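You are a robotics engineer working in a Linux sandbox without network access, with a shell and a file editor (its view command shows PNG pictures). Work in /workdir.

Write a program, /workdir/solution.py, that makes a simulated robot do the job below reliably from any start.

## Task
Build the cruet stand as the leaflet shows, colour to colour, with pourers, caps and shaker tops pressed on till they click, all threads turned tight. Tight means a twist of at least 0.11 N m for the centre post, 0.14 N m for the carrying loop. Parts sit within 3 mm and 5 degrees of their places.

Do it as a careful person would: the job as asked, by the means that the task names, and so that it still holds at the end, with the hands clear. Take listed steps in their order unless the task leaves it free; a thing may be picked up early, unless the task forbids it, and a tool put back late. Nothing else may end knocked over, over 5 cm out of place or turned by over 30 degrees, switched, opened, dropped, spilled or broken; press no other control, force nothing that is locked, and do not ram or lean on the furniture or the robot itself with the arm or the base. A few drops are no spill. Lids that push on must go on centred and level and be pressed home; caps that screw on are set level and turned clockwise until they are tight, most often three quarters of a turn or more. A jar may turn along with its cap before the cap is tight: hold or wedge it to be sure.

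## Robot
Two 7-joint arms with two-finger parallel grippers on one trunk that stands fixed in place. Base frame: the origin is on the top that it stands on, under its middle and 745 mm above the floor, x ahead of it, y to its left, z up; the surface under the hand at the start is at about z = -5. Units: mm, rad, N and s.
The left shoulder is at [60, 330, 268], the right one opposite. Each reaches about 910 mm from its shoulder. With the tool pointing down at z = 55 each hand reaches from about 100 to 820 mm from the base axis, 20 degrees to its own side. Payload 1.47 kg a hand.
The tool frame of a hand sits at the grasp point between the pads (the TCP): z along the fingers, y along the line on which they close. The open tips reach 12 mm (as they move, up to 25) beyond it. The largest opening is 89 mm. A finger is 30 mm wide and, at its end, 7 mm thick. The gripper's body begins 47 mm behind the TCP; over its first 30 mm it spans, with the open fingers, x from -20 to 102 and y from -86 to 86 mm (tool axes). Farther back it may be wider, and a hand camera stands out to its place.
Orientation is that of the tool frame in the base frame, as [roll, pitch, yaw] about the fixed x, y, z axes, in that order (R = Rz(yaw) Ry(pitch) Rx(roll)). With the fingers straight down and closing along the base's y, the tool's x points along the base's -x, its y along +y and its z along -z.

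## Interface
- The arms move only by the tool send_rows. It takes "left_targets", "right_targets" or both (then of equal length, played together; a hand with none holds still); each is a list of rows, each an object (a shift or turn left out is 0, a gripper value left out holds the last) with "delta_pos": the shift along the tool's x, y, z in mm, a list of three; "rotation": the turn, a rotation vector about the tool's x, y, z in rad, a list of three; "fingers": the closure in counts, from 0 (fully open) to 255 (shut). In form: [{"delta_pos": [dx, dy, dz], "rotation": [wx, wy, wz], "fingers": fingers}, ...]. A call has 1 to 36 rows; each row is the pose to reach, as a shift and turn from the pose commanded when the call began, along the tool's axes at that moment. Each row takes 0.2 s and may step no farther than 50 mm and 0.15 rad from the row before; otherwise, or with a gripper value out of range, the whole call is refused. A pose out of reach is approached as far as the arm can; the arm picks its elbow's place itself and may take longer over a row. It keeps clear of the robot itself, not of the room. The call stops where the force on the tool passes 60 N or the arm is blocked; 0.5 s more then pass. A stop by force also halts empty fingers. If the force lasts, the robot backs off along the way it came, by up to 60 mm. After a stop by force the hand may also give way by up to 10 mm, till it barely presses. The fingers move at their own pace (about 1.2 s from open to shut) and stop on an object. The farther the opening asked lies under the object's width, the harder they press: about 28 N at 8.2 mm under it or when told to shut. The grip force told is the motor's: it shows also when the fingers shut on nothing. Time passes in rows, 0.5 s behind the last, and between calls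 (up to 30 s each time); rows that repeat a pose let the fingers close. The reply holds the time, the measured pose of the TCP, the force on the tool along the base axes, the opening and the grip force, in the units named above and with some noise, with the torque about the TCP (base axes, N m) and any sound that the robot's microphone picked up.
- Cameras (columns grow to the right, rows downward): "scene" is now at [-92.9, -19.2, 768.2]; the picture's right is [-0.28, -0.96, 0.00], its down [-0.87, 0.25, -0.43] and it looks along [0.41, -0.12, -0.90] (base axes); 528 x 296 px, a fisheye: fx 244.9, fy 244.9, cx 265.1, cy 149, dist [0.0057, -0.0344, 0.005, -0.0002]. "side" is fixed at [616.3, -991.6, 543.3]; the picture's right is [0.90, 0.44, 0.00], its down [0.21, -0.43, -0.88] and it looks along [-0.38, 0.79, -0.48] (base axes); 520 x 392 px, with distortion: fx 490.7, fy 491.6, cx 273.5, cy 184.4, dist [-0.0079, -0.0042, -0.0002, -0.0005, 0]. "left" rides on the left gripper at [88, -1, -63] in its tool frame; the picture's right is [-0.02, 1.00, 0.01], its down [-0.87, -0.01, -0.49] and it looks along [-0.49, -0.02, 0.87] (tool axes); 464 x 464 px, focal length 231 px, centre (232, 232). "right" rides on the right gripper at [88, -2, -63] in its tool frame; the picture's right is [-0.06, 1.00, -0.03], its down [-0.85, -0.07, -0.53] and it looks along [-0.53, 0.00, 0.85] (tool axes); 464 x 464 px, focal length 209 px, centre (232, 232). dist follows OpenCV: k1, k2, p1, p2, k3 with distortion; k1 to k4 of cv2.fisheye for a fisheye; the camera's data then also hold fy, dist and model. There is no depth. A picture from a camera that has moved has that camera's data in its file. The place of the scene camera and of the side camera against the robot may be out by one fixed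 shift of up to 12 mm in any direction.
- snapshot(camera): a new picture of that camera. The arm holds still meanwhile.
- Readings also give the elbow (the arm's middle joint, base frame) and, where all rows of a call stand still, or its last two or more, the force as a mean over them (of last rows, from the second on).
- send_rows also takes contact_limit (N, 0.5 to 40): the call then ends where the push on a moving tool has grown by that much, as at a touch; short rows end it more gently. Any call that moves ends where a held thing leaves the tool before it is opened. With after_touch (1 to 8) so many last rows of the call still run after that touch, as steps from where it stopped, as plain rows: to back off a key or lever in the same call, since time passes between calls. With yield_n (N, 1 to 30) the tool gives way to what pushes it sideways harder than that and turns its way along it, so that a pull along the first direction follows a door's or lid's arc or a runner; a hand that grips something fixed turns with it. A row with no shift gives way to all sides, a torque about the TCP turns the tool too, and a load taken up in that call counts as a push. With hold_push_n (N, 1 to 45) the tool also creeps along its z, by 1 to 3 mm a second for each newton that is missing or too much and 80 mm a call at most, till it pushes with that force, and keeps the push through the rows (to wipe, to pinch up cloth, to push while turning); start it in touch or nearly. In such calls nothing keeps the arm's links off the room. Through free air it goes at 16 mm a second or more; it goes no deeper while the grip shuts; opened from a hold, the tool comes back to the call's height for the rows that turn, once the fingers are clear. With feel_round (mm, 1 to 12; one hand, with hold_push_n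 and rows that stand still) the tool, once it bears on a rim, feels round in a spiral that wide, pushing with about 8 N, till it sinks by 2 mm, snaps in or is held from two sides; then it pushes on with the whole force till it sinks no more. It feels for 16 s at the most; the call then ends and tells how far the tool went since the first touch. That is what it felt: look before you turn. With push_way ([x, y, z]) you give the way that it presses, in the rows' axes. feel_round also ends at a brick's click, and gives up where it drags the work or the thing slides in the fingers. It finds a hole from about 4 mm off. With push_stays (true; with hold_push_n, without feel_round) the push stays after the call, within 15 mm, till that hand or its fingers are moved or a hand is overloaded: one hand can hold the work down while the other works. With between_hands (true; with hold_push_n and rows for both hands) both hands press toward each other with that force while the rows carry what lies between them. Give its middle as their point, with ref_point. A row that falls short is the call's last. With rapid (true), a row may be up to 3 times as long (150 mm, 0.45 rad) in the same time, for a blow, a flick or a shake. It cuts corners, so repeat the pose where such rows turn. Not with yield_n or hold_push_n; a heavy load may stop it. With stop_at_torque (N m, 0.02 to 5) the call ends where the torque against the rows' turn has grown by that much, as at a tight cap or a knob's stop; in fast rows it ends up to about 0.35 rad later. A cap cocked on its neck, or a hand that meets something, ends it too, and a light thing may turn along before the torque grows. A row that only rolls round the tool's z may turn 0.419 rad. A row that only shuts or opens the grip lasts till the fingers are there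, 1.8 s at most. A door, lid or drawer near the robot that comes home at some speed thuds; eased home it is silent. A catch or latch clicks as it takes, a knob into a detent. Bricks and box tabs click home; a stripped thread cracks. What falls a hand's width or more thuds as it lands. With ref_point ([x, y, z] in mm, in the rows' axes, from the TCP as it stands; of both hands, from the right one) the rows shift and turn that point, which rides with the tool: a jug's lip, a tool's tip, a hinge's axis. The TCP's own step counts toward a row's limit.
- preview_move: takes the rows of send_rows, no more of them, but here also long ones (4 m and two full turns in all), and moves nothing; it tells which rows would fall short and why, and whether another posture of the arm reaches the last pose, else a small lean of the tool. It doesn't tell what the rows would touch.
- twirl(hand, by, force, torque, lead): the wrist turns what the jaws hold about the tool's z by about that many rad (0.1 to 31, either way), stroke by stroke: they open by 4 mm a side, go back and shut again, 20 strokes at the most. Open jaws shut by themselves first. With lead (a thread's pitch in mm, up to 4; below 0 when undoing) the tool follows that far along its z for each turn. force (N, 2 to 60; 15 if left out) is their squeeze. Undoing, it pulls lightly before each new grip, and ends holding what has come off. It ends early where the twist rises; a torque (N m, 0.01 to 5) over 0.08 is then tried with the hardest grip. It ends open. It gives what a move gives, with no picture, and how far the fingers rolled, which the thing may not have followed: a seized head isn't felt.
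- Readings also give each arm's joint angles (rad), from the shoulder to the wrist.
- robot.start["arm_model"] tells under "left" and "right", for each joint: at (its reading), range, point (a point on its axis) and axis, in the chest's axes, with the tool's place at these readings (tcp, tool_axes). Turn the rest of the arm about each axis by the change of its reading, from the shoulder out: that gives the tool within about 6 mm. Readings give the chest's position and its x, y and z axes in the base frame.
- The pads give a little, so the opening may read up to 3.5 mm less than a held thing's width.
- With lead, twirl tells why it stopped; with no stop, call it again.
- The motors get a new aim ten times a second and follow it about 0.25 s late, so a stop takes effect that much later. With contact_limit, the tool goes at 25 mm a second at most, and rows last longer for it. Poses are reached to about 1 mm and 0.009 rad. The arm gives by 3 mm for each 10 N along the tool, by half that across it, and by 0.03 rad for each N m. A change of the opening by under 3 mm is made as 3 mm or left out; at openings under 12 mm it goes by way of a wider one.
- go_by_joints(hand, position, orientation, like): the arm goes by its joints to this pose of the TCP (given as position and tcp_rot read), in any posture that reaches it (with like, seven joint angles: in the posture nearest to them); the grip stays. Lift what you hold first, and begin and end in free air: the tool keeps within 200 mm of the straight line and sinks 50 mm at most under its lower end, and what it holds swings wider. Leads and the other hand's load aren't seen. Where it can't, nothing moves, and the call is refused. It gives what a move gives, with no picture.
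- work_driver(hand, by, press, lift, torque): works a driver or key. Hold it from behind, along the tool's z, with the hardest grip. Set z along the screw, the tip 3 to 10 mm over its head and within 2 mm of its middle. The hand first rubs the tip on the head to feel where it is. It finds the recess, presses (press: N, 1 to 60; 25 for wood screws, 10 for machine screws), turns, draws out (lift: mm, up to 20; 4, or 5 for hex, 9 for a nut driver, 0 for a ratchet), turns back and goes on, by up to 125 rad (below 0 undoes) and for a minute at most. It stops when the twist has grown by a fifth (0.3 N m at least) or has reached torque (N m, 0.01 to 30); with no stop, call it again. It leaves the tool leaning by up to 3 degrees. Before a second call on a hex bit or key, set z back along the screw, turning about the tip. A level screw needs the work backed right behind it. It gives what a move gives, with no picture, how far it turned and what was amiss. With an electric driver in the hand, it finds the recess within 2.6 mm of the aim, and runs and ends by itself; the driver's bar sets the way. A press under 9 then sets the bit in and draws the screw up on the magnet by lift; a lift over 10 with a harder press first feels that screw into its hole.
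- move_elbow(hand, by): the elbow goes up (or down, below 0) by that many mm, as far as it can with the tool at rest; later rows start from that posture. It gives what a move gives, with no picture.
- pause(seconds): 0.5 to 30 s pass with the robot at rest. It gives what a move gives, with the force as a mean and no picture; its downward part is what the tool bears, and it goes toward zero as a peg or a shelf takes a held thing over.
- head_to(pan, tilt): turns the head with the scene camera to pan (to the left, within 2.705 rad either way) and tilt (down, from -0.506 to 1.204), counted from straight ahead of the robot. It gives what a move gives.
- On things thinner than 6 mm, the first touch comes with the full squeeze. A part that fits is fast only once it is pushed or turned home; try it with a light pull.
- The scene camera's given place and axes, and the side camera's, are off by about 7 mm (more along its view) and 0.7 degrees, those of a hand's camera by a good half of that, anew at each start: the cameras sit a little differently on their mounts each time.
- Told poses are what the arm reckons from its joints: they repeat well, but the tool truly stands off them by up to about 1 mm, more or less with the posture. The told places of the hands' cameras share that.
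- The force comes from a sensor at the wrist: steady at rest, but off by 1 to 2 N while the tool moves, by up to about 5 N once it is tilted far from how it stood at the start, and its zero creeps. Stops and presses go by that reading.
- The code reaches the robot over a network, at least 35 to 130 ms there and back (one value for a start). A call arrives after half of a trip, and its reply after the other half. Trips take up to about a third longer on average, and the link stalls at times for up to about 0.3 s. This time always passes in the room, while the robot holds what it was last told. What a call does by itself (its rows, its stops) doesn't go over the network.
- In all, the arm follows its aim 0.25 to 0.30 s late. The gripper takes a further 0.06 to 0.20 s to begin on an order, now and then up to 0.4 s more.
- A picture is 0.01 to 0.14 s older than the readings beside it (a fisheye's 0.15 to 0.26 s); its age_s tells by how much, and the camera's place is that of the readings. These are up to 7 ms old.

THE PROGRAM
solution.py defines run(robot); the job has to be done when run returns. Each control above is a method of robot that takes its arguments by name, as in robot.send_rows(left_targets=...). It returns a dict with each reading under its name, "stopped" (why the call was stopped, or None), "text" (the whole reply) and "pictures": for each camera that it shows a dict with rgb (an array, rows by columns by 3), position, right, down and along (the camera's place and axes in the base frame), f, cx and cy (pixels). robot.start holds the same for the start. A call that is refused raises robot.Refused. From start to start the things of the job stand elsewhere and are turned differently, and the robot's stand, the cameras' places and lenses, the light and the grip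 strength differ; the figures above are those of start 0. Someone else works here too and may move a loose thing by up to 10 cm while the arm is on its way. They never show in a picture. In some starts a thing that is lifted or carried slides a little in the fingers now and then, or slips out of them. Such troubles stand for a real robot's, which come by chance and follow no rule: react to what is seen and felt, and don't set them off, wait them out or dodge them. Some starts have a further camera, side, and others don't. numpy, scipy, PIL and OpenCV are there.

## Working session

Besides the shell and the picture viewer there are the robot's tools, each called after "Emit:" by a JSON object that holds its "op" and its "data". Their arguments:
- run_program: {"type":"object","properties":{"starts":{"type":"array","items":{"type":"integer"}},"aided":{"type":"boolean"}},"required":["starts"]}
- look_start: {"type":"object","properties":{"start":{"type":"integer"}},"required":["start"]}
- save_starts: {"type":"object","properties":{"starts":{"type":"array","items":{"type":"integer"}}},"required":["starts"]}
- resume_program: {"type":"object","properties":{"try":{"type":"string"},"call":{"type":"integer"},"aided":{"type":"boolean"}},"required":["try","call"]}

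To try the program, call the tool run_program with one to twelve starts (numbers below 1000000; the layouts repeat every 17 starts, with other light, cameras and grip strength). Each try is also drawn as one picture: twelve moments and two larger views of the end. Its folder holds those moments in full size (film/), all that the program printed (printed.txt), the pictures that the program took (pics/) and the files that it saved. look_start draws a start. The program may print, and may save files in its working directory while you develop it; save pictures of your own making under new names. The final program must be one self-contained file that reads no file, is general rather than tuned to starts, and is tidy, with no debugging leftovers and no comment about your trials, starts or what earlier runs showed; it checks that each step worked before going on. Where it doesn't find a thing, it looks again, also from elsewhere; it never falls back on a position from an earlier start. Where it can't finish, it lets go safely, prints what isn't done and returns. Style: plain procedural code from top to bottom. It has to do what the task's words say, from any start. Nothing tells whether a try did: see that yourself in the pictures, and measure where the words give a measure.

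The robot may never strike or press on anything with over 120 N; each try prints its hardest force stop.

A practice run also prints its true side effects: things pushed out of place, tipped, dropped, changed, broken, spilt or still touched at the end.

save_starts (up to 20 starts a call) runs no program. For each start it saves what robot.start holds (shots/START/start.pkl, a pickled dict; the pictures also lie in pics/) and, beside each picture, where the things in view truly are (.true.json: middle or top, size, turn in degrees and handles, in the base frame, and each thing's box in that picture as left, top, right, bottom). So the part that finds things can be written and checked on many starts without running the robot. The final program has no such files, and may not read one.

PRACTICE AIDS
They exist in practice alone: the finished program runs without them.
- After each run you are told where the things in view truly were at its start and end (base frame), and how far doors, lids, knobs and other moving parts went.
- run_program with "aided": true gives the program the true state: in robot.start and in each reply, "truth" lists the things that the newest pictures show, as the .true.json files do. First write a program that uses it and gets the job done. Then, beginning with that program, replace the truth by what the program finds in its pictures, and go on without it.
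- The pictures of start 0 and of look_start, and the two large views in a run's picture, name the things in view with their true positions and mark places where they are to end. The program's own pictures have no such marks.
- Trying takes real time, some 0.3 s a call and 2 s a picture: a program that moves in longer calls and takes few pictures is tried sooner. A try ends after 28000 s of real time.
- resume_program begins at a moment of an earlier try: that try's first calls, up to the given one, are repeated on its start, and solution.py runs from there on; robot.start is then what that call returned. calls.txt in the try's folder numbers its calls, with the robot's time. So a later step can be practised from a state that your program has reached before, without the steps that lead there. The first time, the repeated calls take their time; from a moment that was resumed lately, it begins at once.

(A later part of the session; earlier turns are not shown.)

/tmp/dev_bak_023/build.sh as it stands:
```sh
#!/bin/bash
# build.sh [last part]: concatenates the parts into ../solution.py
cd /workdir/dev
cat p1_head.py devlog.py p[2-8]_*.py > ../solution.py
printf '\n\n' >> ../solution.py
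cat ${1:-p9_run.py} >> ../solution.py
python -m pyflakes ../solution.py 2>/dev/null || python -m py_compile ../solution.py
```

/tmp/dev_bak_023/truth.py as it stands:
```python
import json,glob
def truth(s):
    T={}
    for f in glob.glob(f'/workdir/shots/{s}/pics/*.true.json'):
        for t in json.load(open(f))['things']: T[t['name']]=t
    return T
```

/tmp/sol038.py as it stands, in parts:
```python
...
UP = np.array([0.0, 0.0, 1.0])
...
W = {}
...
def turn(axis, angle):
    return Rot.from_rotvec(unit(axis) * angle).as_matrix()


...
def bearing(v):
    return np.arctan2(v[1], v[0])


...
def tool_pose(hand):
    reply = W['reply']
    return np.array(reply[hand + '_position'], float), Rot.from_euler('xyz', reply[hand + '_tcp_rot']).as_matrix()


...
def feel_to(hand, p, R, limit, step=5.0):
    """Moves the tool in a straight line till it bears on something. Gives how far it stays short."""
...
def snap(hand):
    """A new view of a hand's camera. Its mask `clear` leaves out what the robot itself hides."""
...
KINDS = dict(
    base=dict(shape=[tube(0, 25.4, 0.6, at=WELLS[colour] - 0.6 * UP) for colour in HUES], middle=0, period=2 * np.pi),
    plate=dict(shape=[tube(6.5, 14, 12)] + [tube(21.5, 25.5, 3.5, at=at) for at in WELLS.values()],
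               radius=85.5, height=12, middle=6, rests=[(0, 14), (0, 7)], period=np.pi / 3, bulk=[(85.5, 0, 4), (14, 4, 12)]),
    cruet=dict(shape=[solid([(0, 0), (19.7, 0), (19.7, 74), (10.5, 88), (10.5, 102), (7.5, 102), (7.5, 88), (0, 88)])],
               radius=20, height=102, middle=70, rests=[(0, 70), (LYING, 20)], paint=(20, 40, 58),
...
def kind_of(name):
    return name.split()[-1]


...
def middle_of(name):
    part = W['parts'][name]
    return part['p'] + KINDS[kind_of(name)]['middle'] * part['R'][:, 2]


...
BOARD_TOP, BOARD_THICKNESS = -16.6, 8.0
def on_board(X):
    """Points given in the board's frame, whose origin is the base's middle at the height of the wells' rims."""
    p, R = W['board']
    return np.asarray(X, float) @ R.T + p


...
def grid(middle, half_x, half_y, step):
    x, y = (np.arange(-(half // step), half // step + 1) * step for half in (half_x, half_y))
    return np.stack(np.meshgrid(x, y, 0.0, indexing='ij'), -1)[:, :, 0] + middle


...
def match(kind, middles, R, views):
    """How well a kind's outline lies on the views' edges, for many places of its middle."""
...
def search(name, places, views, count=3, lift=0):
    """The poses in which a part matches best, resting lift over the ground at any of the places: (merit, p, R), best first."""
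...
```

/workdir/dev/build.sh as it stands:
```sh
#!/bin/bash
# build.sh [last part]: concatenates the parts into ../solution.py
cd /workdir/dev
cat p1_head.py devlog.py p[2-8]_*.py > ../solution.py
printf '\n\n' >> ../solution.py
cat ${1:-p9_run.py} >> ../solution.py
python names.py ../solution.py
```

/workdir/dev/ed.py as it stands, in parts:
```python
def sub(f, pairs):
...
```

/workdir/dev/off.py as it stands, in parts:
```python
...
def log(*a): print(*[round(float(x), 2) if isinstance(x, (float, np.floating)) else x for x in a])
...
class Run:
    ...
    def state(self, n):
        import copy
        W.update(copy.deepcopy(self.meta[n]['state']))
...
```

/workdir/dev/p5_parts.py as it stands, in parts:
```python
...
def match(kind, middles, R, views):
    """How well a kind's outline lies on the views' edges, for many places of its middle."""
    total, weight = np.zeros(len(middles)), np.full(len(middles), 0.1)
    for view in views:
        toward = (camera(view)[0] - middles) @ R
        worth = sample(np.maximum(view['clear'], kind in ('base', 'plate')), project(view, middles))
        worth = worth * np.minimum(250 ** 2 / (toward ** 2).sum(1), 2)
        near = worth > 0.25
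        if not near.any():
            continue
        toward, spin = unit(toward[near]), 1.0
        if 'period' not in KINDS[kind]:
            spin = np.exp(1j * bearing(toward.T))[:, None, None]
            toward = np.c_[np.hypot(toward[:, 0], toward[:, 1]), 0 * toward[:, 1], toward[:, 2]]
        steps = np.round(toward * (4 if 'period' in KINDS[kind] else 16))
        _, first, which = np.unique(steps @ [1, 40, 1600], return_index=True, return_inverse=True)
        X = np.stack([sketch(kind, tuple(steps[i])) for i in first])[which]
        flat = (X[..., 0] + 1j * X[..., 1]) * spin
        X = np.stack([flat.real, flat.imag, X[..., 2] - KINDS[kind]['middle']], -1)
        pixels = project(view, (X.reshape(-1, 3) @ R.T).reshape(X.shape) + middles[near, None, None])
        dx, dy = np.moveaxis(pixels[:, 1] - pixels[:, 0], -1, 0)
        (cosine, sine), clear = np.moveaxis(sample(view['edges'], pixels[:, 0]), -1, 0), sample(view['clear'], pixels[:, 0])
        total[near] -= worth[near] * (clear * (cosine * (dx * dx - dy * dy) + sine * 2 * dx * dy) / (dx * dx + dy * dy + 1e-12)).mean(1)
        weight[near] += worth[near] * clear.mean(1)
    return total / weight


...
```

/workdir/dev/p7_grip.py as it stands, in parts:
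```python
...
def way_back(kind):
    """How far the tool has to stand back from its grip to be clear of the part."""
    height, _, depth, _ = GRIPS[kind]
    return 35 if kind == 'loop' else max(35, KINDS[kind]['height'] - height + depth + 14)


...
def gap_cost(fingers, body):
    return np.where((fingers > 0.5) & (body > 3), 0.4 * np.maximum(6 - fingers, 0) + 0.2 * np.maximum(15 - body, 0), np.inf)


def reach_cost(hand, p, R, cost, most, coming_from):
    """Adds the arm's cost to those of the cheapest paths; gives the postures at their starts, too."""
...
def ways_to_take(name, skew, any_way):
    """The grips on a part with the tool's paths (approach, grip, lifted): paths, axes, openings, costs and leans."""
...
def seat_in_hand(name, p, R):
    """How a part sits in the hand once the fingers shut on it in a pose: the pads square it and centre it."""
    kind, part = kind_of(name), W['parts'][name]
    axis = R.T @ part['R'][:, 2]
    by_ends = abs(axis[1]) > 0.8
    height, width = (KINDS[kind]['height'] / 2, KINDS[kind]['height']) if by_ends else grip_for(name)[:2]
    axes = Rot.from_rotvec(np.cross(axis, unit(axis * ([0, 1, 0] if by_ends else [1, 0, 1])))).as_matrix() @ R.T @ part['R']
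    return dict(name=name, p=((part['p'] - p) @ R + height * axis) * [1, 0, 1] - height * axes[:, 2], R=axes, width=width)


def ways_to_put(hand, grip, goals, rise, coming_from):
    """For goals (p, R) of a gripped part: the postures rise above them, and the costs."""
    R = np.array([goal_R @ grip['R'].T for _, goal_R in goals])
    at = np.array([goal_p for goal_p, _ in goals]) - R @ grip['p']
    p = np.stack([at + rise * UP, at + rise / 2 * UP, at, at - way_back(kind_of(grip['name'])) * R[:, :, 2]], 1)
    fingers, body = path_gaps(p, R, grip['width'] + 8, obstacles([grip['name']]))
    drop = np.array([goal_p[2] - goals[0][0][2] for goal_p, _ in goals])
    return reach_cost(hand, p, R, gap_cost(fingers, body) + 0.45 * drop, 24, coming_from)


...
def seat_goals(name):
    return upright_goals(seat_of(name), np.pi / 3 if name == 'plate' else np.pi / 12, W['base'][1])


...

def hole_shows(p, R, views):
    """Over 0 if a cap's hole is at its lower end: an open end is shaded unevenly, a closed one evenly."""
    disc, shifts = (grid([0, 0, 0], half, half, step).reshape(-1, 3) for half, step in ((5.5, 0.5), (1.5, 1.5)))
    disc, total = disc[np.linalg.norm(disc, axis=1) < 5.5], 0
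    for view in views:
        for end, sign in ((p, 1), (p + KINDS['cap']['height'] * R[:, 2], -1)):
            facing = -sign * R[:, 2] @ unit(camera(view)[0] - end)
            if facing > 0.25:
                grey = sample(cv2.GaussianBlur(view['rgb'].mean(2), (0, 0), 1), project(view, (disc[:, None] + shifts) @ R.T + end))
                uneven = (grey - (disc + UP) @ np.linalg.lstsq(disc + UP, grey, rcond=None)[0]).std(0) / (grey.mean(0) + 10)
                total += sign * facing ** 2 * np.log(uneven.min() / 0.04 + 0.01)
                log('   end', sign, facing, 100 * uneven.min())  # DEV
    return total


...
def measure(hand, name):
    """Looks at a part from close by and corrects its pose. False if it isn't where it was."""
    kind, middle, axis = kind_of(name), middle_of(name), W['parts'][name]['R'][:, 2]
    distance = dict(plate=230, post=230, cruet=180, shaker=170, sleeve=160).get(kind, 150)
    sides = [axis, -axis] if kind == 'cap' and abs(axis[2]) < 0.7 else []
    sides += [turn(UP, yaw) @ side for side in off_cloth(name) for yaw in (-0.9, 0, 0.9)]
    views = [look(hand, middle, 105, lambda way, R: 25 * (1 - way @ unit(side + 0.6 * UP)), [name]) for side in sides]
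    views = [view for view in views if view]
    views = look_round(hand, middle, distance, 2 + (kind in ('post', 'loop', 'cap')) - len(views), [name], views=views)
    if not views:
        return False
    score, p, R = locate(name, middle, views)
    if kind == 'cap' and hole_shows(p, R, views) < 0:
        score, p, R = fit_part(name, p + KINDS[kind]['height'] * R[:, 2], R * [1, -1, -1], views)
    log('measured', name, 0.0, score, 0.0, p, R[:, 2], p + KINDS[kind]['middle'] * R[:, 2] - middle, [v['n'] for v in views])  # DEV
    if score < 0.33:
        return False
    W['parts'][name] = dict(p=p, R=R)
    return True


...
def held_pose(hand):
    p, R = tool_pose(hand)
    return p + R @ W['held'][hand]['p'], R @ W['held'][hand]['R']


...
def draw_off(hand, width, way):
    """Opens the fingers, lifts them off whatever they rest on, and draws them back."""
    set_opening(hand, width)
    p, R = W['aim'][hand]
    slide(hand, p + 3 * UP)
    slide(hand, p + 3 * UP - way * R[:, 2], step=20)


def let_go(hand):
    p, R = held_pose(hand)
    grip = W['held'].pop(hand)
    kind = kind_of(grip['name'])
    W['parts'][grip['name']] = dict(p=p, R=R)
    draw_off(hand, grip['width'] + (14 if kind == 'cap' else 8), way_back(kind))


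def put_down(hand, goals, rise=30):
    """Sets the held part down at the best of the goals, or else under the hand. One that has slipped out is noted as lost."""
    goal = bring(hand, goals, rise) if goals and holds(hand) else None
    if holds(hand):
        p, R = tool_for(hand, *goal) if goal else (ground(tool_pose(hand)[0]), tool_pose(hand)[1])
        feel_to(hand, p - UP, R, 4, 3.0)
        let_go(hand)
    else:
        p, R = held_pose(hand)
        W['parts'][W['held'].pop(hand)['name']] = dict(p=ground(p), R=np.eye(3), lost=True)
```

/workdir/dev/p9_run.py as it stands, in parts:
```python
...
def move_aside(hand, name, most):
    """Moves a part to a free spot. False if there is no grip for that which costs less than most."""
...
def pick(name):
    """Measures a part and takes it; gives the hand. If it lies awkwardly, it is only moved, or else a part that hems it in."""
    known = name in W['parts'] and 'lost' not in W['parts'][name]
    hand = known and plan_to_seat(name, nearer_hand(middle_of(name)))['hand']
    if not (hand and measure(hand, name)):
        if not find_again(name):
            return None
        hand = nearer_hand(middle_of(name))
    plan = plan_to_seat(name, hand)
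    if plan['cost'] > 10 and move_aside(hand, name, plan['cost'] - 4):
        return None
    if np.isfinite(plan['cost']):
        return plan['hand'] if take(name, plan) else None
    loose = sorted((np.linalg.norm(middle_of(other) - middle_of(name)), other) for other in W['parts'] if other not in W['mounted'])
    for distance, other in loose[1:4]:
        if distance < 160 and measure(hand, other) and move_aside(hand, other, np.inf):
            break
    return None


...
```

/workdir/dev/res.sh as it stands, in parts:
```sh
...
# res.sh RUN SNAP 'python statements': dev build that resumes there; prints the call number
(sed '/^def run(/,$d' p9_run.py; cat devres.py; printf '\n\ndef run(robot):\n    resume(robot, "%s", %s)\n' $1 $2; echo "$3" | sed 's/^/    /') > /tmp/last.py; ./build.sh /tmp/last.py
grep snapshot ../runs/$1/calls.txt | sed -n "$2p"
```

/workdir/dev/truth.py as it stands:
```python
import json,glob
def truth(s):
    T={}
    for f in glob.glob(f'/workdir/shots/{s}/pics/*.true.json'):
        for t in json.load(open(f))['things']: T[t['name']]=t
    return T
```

```bash
cd /workdir/dev; cp -r /workdir/dev /tmp/dev_bak_038; cat ed.py; cat > /tmp/e1.py <<'E'
from ed import sub
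sub('p7_grip.py', [
('''def let_go(hand):
    p, R = held_pose(hand)
    grip = W['held'].pop(hand)
    kind = kind_of(grip['name'])
    W['parts'][grip['name']] = dict(p=p, R=R)
    draw_off(hand, grip['width'] + (14 if kind == 'cap' else 8), way_back(kind))
''', '''def let_go(hand):
    """Leaves the held part where it is. If it is seen to come along with the fingers, it is set back and they open wider."""
    (p, R), (at, axes) = held_pose(hand), tool_pose(hand)
    grip = W['held'].pop(hand)
    kind = kind_of(grip['name'])
    W['parts'][grip['name']] = dict(p=p, R=R)
    middles = grid(middle_of(grip['name']), 3, 3, 1).reshape(-1, 3)
    for wider in (0, 6, 12):
        if wider:
            feel_to(hand, at, axes, 4)
        draw_off(hand, grip['width'] + dict(cap=14, plate=18).get(kind, 8) + wider, way_back(kind))
        views = [snap(hand)]
        stays, clings = (match(kind, middles + shift, R, views).max() for shift in (0, tool_pose(hand)[0] - at))
        log('NOTE clings' if clings > stays else 'left', kind, stays, clings)  # DEV
        if clings < max(stays + 0.1, 0.33):
            break
'''),
('''def hole_shows(p, R, views):
    """Over 0 if a cap's hole is at its lower end: an open end is shaded unevenly, a closed one evenly."""
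    disc, shifts = (grid([0, 0, 0], half, half, step).reshape(-1, 3) for half, step in ((5.5, 0.5), (1.5, 1.5)))
    disc, total = disc[np.linalg.norm(disc, axis=1) < 5.5], 0
    for view in views:
        for end, sign in ((p, 1), (p + KINDS['cap']['height'] * R[:, 2], -1)):
''', '''# For each hollow kind: the radius within which its ends are judged, and how unevenly a closed end is shaded at the most.
HOLLOWS = dict(cap=(5.5, 0.04), top=(16.5, 0.08))


def hole_shows(kind, p, R, views):
    """Over 0 if a hollow part is open at its lower end: an open end is shaded unevenly, a closed one evenly."""
    radius, most = HOLLOWS[kind]
    disc, shifts = (grid([0, 0, 0], half, half, step).reshape(-1, 3) for half, step in ((radius, 0.5), (1.5, 1.5)))
    disc, total = disc[np.linalg.norm(disc, axis=1) < radius], 0
    for view in views:
        for end, sign in ((p, 1), (p + KINDS[kind]['height'] * R[:, 2], -1)):
'''),
('np.log(uneven.min() / 0.04 + 0.01)', 'np.log(uneven.min() / most + 0.01)'),
("sides = [axis, -axis] if kind == 'cap' and", "sides = [axis, -axis] if kind in HOLLOWS and"),
("if kind == 'cap' and hole_shows(p, R, views) < 0:", "if kind in HOLLOWS and hole_shows(kind, p, R, views) < 0:"),
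('''    return dict(name=name, p=((part['p'] - p) @ R + height * axis)''', '''    if 'period' not in KINDS[kind]:
        axes = axes @ turn(UP, bearing(axes[0 if by_ends else 1]))
    return dict(name=name, p=((part['p'] - p) @ R + height * axis)'''),
('''    return reach_cost(hand, p, R, gap_cost(fingers, body) + 0.45 * drop, 24, coming_from)
''', '''    q, cost = reach_cost(hand, p, R, gap_cost(fingers, body) + 0.45 * drop, 36, coming_from)
    # A wrist that has to flip over on the way swings the part far round.
    return q, cost + 2 * np.maximum(np.abs(q[:, 4] - coming_from[4]) - 1.5, 0)
'''),
("np.pi / 3 if name == 'plate' else np.pi / 12, W['base'][1])", "np.pi / 3 if name == 'plate' else np.pi / 18, W['base'][1])"),
])
sub('p9_run.py', [
("if plan['cost'] > 10 and move_aside(hand, name, plan['cost'] - 4):", "if plan['cost'] > 10 + min(len(W['tried']), 4) and move_aside(hand, name, plan['cost'] - 4):"),
])
E
PYTHONPATH=. python /tmp/e1.py; cat t4.py; cat > d19.py <<'E'
from off import *
import re
for d in ['038_start146','038_start148','038_start141']:
    r=Run(d); L=open(r.d+'/log.txt').read().split('\n'); out=[]
    for i,l in enumerate(L):
        m=re.search(r'still there ([a-z ]+) (\S+)',l)
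        if m and float(m[2])>0.22:
            n=int(re.search(r'snap (\d+)',L[i-2])[1]); name=m[1]; kind=kind_of(name); r.state(n); v=r.view(n); h=v['hand']
            R=W['parts'][name]['R']; mid=grid(middle_of(name),3,3,1).reshape(-1,3); sh=3*UP-way_back(kind)*tool_pose(h)[1][:,2]
            s='%s %.2f %.2f'%(kind[:3],match(kind,mid,R,[v]).max(),match(kind,mid+sh,R,[v]).max())
            r.state(n+1)
            if h in W['held']:
                v=r.view(n+1); p,R=held_pose(h); mid=grid(p+KINDS[kind]['middle']*R[:,2],3,3,1).reshape(-1,3)
                s+=' | %.2f %.2f'%(match(kind,mid-sh,R,[v]).max(),match(kind,mid,R,[v]).max())
            out.append(s)
    print('; '.join(out))
E
python d19.py
```

```text
def sub(f, pairs):
    s=open(f).read()
    for a,b in pairs:
        if isinstance(a,tuple):
            i=s.index(a[0]); j=s.index(a[1],i) if a[1] else len(s); s=s[:i]+b+s[j:]
        else:
            assert s.count(a)==1,(f,a,s.count(a)); s=s.replace(a,b)
    open(f,'w').write(s)
# random displaced parts: is there a plan?
from off import *
import off, copy
off.log=lambda *a: None
got=[]
def fake(name,plan): got.append(plan['note']); return False
off.take=fake
rng=np.random.default_rng(int(sys.argv[1])); T=time.time(); n=bad=0
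runs=sorted(glob.glob('/workdir/runs/02[57]_*'))
while time.time()-T<float(sys.argv[2]):
    r=Run(rng.choice(runs)); k=next(i for i in range(1,len(r.meta)) if len(r.meta[i]['state']['parts'])); r.state(k); W['unseen']=[]; W['mounted']=[]
    import t3; t3.refix()
    for h in HANDS: W['reply'][h+'_joint angles']=W['park'][h]
    name=rng.choice(PARTS if len(sys.argv)<4 else [p for p in PARTS if kind_of(p) in sys.argv[3:]])
    if name not in W['parts']: continue
    for o in PARTS[:PARTS.index(name)]: W['parts'][o]=dict(p=seat_of(o),R=W['base'][1]); W['mounted'].append(o)
    info=KINDS[kind_of(name)]; m0=middle_of(name)
    tilt,h=info['rests'][0 if rng.random()<0.6 else rng.integers(len(info['rests']))]
    if name=='plate': h=7
    for _ in range(50):
        R=turn(UP,rng.uniform(0,6.28))@turn([0,1,0],tilt); m=ground(m0+rng.uniform(20,100)*heading(rng.uniform(0,6.28)))+h*UP
        W['parts'][name]=dict(p=m-info['middle']*R[:,2],R=R); B=part_balls(name)
        if gaps((B[:,:3]@R.T+W['parts'][name]['p'])[None],B[:,3],standing_blocks([name])+ground_blocks()[2:]).min()>5: break
    else: continue
    n+=1; plan=plan_to_seat(name,nearer_hand(m))
    if not np.isfinite(plan['cost']) and not move_aside(nearer_hand(m),name,np.inf):
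        bad+=1; near=sorted((round(np.linalg.norm((middle_of(o)-m)[:2])),o) for o in W['parts'] if o!=name)[:2]
        print(r.s,name,round(tilt,1),'board',((m-W['board'][0])@W['board'][1]).round(),'axis',(R[:,2]@W['board'][1]).round(1),near,np.isfinite(ways_to_take(name,0,True)[3]).sum(),flush=True)
print(n,bad)
pos 0.41 0.06 | 0.05 0.40; pla 0.64 0.04 | 0.06 0.45; sle 0.64 0.27 | 0.29 0.69; loo 0.36 0.16; loo 0.45 0.17 | 0.09 0.41; sha 0.51 0.07 | 0.12 0.50; sha 0.54 0.07 | 0.13 0.46; cru 0.43 0.13 | 0.08 0.44; cru 0.53 -0.02; cru 0.54 0.11 | 0.06 0.51; cru 0.48 0.07 | 0.10 0.49; pou 0.61 -0.06; cap 0.69 0.01; pou 0.62 0.07 | 0.04 0.55; pou 0.50 -0.04 | 0.04 0.35; cap 0.66 0.01; pou 0.40 0.06; pou 0.51 0.01 | 0.04 0.49; cap 0.38 0.06 | 0.17 0.69; cap 0.73 0.27 | 0.11 0.53; cap 0.69 0.05 | 0.16 0.61; top 0.52 0.03 | 0.02 0.54; top 0.45 0.04 | 0.01 0.48
pos 0.50 0.17 | 0.10 0.55; pla 0.63 0.07 | 0.04 0.46; sle 0.71 0.24 | 0.34 0.66; loo 0.56 0.15 | 0.09 0.43; sha 0.45 0.08 | 0.08 0.47; sha 0.48 0.13 | 0.05 0.33; cru 0.49 0.02 | 0.09 0.44; cru 0.50 0.16 | 0.11 0.33; cru 0.55 -0.02; cru 0.53 0.11 | 0.11 0.43; cru 0.41 0.13 | 0.17 0.41; pou 0.57 0.01; pou 0.49 -0.01 | 0.13 0.42; pou 0.40 0.09 | 0.08 0.41; pou 0.45 0.09; pou 0.55 0.00 | 0.10 0.43; pou 0.53 -0.02 | 0.06 0.44; cap 0.81 -0.25 | 0.05 0.67; cap 0.72 0.18 | 0.10 0.55; cap 0.70 -0.01 | 0.13 0.68; cap 0.66 0.24 | 0.14 0.44; top 0.51 0.14 | -0.11 0.54; top 0.46 0.06 | -0.03 0.47
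pos 0.53 0.08 | 0.12 0.57; pla 0.63 0.03 | 0.11 0.39; sle 0.77 0.31 | 0.32 0.73; loo 0.61 0.15 | 0.10 0.45; sha 0.55 0.00 | 0.12 0.45; sha 0.57 0.09 | 0.10 0.34; cru 0.55 0.13 | 0.08 0.64; cru 0.47 0.14 | 0.07 0.26; cru 0.47 0.14 | 0.16 0.27; cru 0.56 0.15 | 0.16 0.48; pou 0.44 0.03 | 0.06 0.54; pou 0.46 0.03 | 0.03 0.52; pou 0.51 0.02 | 0.11 0.43; pou 0.59 -0.05 | 0.10 0.48; cap 0.70 0.06; cap 0.74 0.30 | 0.11 0.64; cap 0.74 0.08 | 0.04 0.70; cap 0.81 0.06 | 0.11 0.79; cap 0.78 0.26 | 0.17 0.75; top 0.61 0.04 | -0.02 0.49; top 0.68 0.07 | -0.04 0.60
```

```bash
cd /workdir/dev; sed -i 's/if clings < max(stays + 0.1, 0.33):/if clings < max(stays + 0.1, 0.25):/' p7_grip.py; cat > d20.py <<'E'
import glob,re,numpy as np
for d in sorted(glob.glob('/workdir/runs/0[23]*_start*')):
    n=int(d.split('/')[-1][:3])
    if n not in (23,25,27,28,30,31,38): continue
    base=None; out=[]
    for l in open(d+'/log.txt'):
        m=re.search(r'calibrated \[(.*?)\]',l)
        if m: base=np.array(m[1].split(),float)
        m=re.search(r'== (.*)',l)
        if m: cur=m[1]
        if 'held thing left' in l:
            p=np.array(re.search(r'(left|right) \[(.*?)\]',l)[2].split(),float)
            out.append('%s r%d z%d'%(cur,np.linalg.norm((p-base)[:2]),p[2]))
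    if out: print(d.split('/')[-1],'; '.join(out))
E
python d20.py
```

```text
023_start38 plate 0 r390 z33; plate 1 r364 z72; black pourer 0 r58 z170; blue pourer 0 r62 z170; green top 0 r57 z147; orange top 0 r64 z149
023_start40 blue cruet 0 r253 z117; red pourer 0 r206 z155; orange top 0 r65 z159
023_start43 blue pourer 0 r61 z154
027_start48 loop 0 r196 z78
028_start52 post 0 r225 z148; yellow cruet 0 r319 z123; green shaker 0 r427 z113; yellow pourer 0 r296 z169
028_start64 red cap 0 r348 z109
030_start57 blue cap 0 r323 z203
030_start67 red pourer 0 r278 z154; black cap 0 r316 z159
030_start78 red cap 0 r353 z103
030_start81 blue cruet 0 r220 z115; green top 0 r229 z227
031_start103 blue pourer 0 r176 z33; red pourer 0 r175 z245; red cap 0 r340 z235
031_start107 yellow cruet 0 r460 z113; red cap 0 r112 z216
031_start130 red cap 0 r286 z150
038_start144 yellow cap 0 r283 z242
038_start149 loop 0 r205 z75; blue pourer 0 r280 z60; green top 0 r275 z109; green top 1 r290 z92; green top 2 r290 z92; green top 3 r346 z64; green top 4 r344 z62
```

```bash
cd /workdir/dev; (python t4.py 11 300 > /tmp/t4a.txt 2>&1 &) ; python t4.py 12 300 > /tmp/t4b.txt 2>&1; sleep 20; cat /tmp/t4a.txt /tmp/t4b.txt; ./build.sh; wc -l ../solution.py
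```

```text
51 loop 0 board [ 175. -129.    0.] axis [0. 0. 1.] [(64, 'black cruet'), (176, 'yellow cruet')] 0
47 plate 0 board [172. 401. -10.] axis [ 0. -0.  1.] [(162, 'orange shaker'), (187, 'black cruet')] 0
49 plate 0 board [185. 402. -10.] axis [-0.  0.  1.] [(139, 'orange shaker'), (168, 'yellow cruet')] 0
49 plate 0 board [163. 400. -10.] axis [-0.  0.  1.] [(118, 'orange shaker'), (146, 'yellow cruet')] 0
193 4
47 plate 0 board [144. 397. -10.] axis [ 0. -0.  1.] [(135, 'orange shaker'), (163, 'black cruet')] 0
42 red cap 0 board [-192.  173.  -13.] axis [-0. -0.  1.] [(187, 'green top'), (200, 'orange shaker')] 0
96 2
unused: ['_copy']
1962 ../solution.py
```

```bash
cd /workdir/dev; grep -n "short" /tmp/dev_bak_030/p7_grip.py | cut -c1-220; grep -h "measured plate" ../runs/0[23]*/log.txt | awk '{print $7,$9,$10,$11,$12}' | tr '\n' ';' | cut -c1-3000; cat > t6.py <<'E'
from off import *
r=Run('038_start140'); k=next(i for i in range(1,len(r.meta)) if 'post' in r.meta[i]['state']['done']); r.state(k)
for h in (0,1,2,3,4,8):
  for xy in ((172,401),(30,150)):
    W['parts']['plate']=dict(p=on_board([*xy,BOARD_TOP+h]),R=np.eye(3))
    print(h,xy,ways_to_take('plate',0,False)[3])
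E
python t6.py
```

```text
93:        short = (p[half, 2, 2] - at[half, 2]) * -R[half, 2, 2] / max(depth, 6)
96:        cost[half] += gap_cost(fingers, body) + np.where(low[half] | (short > 0.65), np.inf, 6 * short ** 2)
0.55 450.26 17.61] [0.01 0.;0.42 369.04 12.54] [0. 0.01;0.44 198. 8.66] [-0.01 0.05;0.45 521.72 4.27] [-0.02 0.06;0.42 323.41 9.83] [0. 0.;0.39 136.84 15.41] [0. 0.09;0.48 74.7 12.62] [ 0.;0.45 268.55 11.61] [0. 0.;0.44 140.48 9.38] [ 0.;0.42 67.63 15.72] [0. 0.;0.0 450.12 16.61] [ 0.;0.0 197.47 8.91] [-0.02 0.05;0.0 208.43 8.05] [-0.01 0.05;0.0 206.35 8.5 ] [-0.01;0.0 521.95 2.96] [-0.02 0.06;0.0 124.26 10.97] [0. 0.;0.0 104.95 13.51] [0.01 0.;0.0 323.81 10.28] [ 0.01;0.0 135.96 15.97] [0. 0.09;0.0 74.58 11.49] [0. 0.;0.0 140.53 8.26] [0. 0.;0.0 79.82 12.52] [0. 0.01;0.0 243.03 14.21] [0.01 0.06;0.0 68.43 15.67] [0. 0.;0.0 128.2 12.36] [0. 0.;0.0 205.75 8.78] [-0. 0.08;0.0 323.67 10.66] [0.01 0.;0.0 267.87 11.52] [ 0.;0.0 615.5 7.11] [-0. 0.07;0.0 611.6 0.91] [ 0.01;0.0 80.1 12.05] [0. 0.;0.0 242.97 14.17] [0.01 0.07;0.0 68.62 16.23] [-0. 0.;0.0 128.28 12.43] [0. 0.01;0.0 449.84 16.33] [0. 0.;0.0 368.94 13.21] [-0. 0.;0.0 205.83 8.41] [-0.01 0.08;0.0 199.04 8.19] [-0.01 0.06;0.0 522.48 3.7 ] [-0.02;0.0 74.44 12.32] [ 0.;0.0 267.75 11.43] [0. 0.;0.0 615.55 7.01] [-0. 0.07;0.0 124.61 11.36] [ 0.;0.0 136.59 16.71] [-0. 0.09;0.0 104.88 13.11] [0. 0.;0.0 139.04 10.17] [ 0.;0.0 81. 11.97] [0. 0.;0.0 68.99 15.94] [-0. -0.;0.0 451.02 16.32] [ 0.;0.0 369.32 12.58] [0. 0.;0.0 197.49 8.73] [-0.02 0.06;0.0 322.82 11.02] [0.01 0.01;0.0 74.9 11.94] [0. 0.;0.0 616.1 6.56] [0. 0.07;0.0 243.08 13.29] [0.01 0.07;0.0 127.33 12.49] [ 0.01;0.0 450.25 16.52] [ 0.;0.0 206.03 7.96] [-0. 0.08;0.0 522.64 4.51] [-0.02 0.05;0.0 268.86 10.84] [-0. 0.01;0.0 140.08 8.71] [ 0.;0.0 242.03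 13.66] [0.01 0.07;0.0 128.17 12.23] [0. 0.;0.0 205.25 8. ] [-0.;0.0 522.73 3.53] [-0.02 0.05;0.0 268.27 10.64] [-0. 0.01;0.0 241.92 13.74] [0.01 0.06;0.0 205.2 8.05] [-0. 0.09;0.0 197.57 8.49] [-0.02 0.06;0.0 522.48 3.42] [-0.02 0.06;0.0 124.59 10.89] [-0. 0.01;0.0 322.76 11.35] [-0. 0.;0.0 136.94 17.03] [0.01 0.08;0.0 104.22 14.95] [0. 0.;0.0 74.63 13.63] [-0. -0.;0.0 268.26 12.12] [-0. -0.;0.0 139.97 10.37] [0.01 0.;0.0 614.75 6.53] [-0. 0.08;
0 (172, 401) [inf inf inf inf inf inf inf inf inf inf inf inf inf inf inf inf inf inf inf inf inf inf inf inf inf inf]
0 (30, 150) [inf inf inf inf inf inf inf inf inf inf inf inf inf inf inf inf inf inf inf inf inf inf inf inf inf inf]
1 (172, 401) [inf inf inf inf inf inf inf inf inf inf inf inf inf inf inf inf inf inf inf inf inf inf inf inf inf inf]
1 (30, 150) [inf inf inf inf inf inf inf inf inf inf inf inf inf inf inf inf inf inf inf inf inf inf inf inf inf inf]
2 (172, 401) [inf inf inf inf inf inf inf inf inf inf inf inf inf inf inf inf inf inf inf inf inf inf inf inf inf inf]
2 (30, 150) [inf inf inf inf inf inf inf inf inf inf inf inf inf inf inf inf inf inf inf inf inf inf inf inf inf inf]
3 (172, 401) [ inf 3.71 2.27 2.27 2.27 2.27 3.8   inf  inf  inf  inf  inf  inf  inf 5.21 3.77 3.77 3.77 3.77 5.09  inf  inf  inf  inf  inf  inf]
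3 (30, 150) [ inf 3.96  inf  inf 2.27  inf  inf  inf  inf  inf  inf  inf  inf  inf 4.78  inf  inf 3.77  inf  inf  inf  inf  inf  inf  inf  inf]
4 (172, 401) [ inf 2.71 1.28 1.28 1.28 1.28 2.8   inf  inf  inf  inf  inf  inf  inf 4.21 2.78 2.78 2.78 2.78 4.1   inf  inf  inf  inf  inf  inf]
4 (30, 150) [ inf 2.97  inf  inf 1.28  inf  inf  inf  inf  inf  inf  inf  inf  inf 3.79  inf  inf 2.78  inf  inf  inf  inf  inf  inf  inf  inf]
8 (172, 401) [ inf 1.28 0.   0.   0.   0.   1.53 3.14 3.14  inf  inf 3.14 3.14  inf 2.78 1.5  1.5  1.5  1.5  2.82 4.64 4.64 6.94  inf 4.64 4.64]
8 (30, 150) [ inf 1.69  inf  inf 0.    inf  inf 3.14  inf  inf 4.9   inf  inf  inf 2.51  inf  inf 1.5   inf  inf 4.64  inf  inf 5.74  inf  inf]
```

```bash
cd /workdir/dev; cat > d21.py <<'E'
from off import *
seen={}
for d in sorted(glob.glob('/workdir/runs/03[018]_*')+glob.glob('/workdir/runs/02[578]_*')):
    s=int(d.split('start')[-1])
    if s%17 in seen and len(seen[s%17])>=2: continue
    r=Run(d); T={}
    for m in r.meta[1:24]:
        for t in m['truth'] or []: T.setdefault(t['name'],t)
    k=next((i for i in range(1,len(r.meta)) if len(r.meta[i]['state']['parts'])),None)
    if k is None: continue
    r.state(k); o=[]
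    for n,t in T.items():
        usual=104 if 'loop' in n else 90 if 'pourer' in n or 'cap' in n else 0
        if abs(t['tilt']-usual)>4: o.append('%s %d @%s'%(n,t['tilt'],((np.array(t['centre'])-W['board'][0])@W['board'][1])[:2].round()))
    seen.setdefault(s%17,[]).append((s,o))
for k in sorted(seen):
    for s,o in seen[k]: print(k,s,'; '.join(o))
E
python d21.py
```

```text
0 51 
0 51 
1 52 
1 69 
2 53 
2 70 
3 54 ring plate 5 @[163. 318.]
3 54 ring plate 5 @[163. 318.]
4 55 
4 72 
5 56 
5 107 
6 57 
6 142 
7 41 
7 58 
8 42 ring plate 5 @[191. 313.]
8 59 ring plate 5 @[189. 314.]
9 60 
9 145 
10 44 sesame cruet 90 @[ 329. -258.]
10 61 sesame cruet 90 @[ 312. -270.]
11 45 black spout cap 180 @[-156.  404.]
11 62 black spout cap 180 @[-159.  405.]
12 46 soy cruet 90 @[ 59. 523.]; vinegar cruet 90 @[ 302. -317.]
12 63 soy cruet 90 @[ 60. 519.]; vinegar cruet 90 @[ 308. -318.]
13 47 
13 64 
14 48 blue pourer 116 @[-157.  134.]
14 48 blue pourer 116 @[-157.  134.]
15 49 
15 49 
16 50 
16 50 
```

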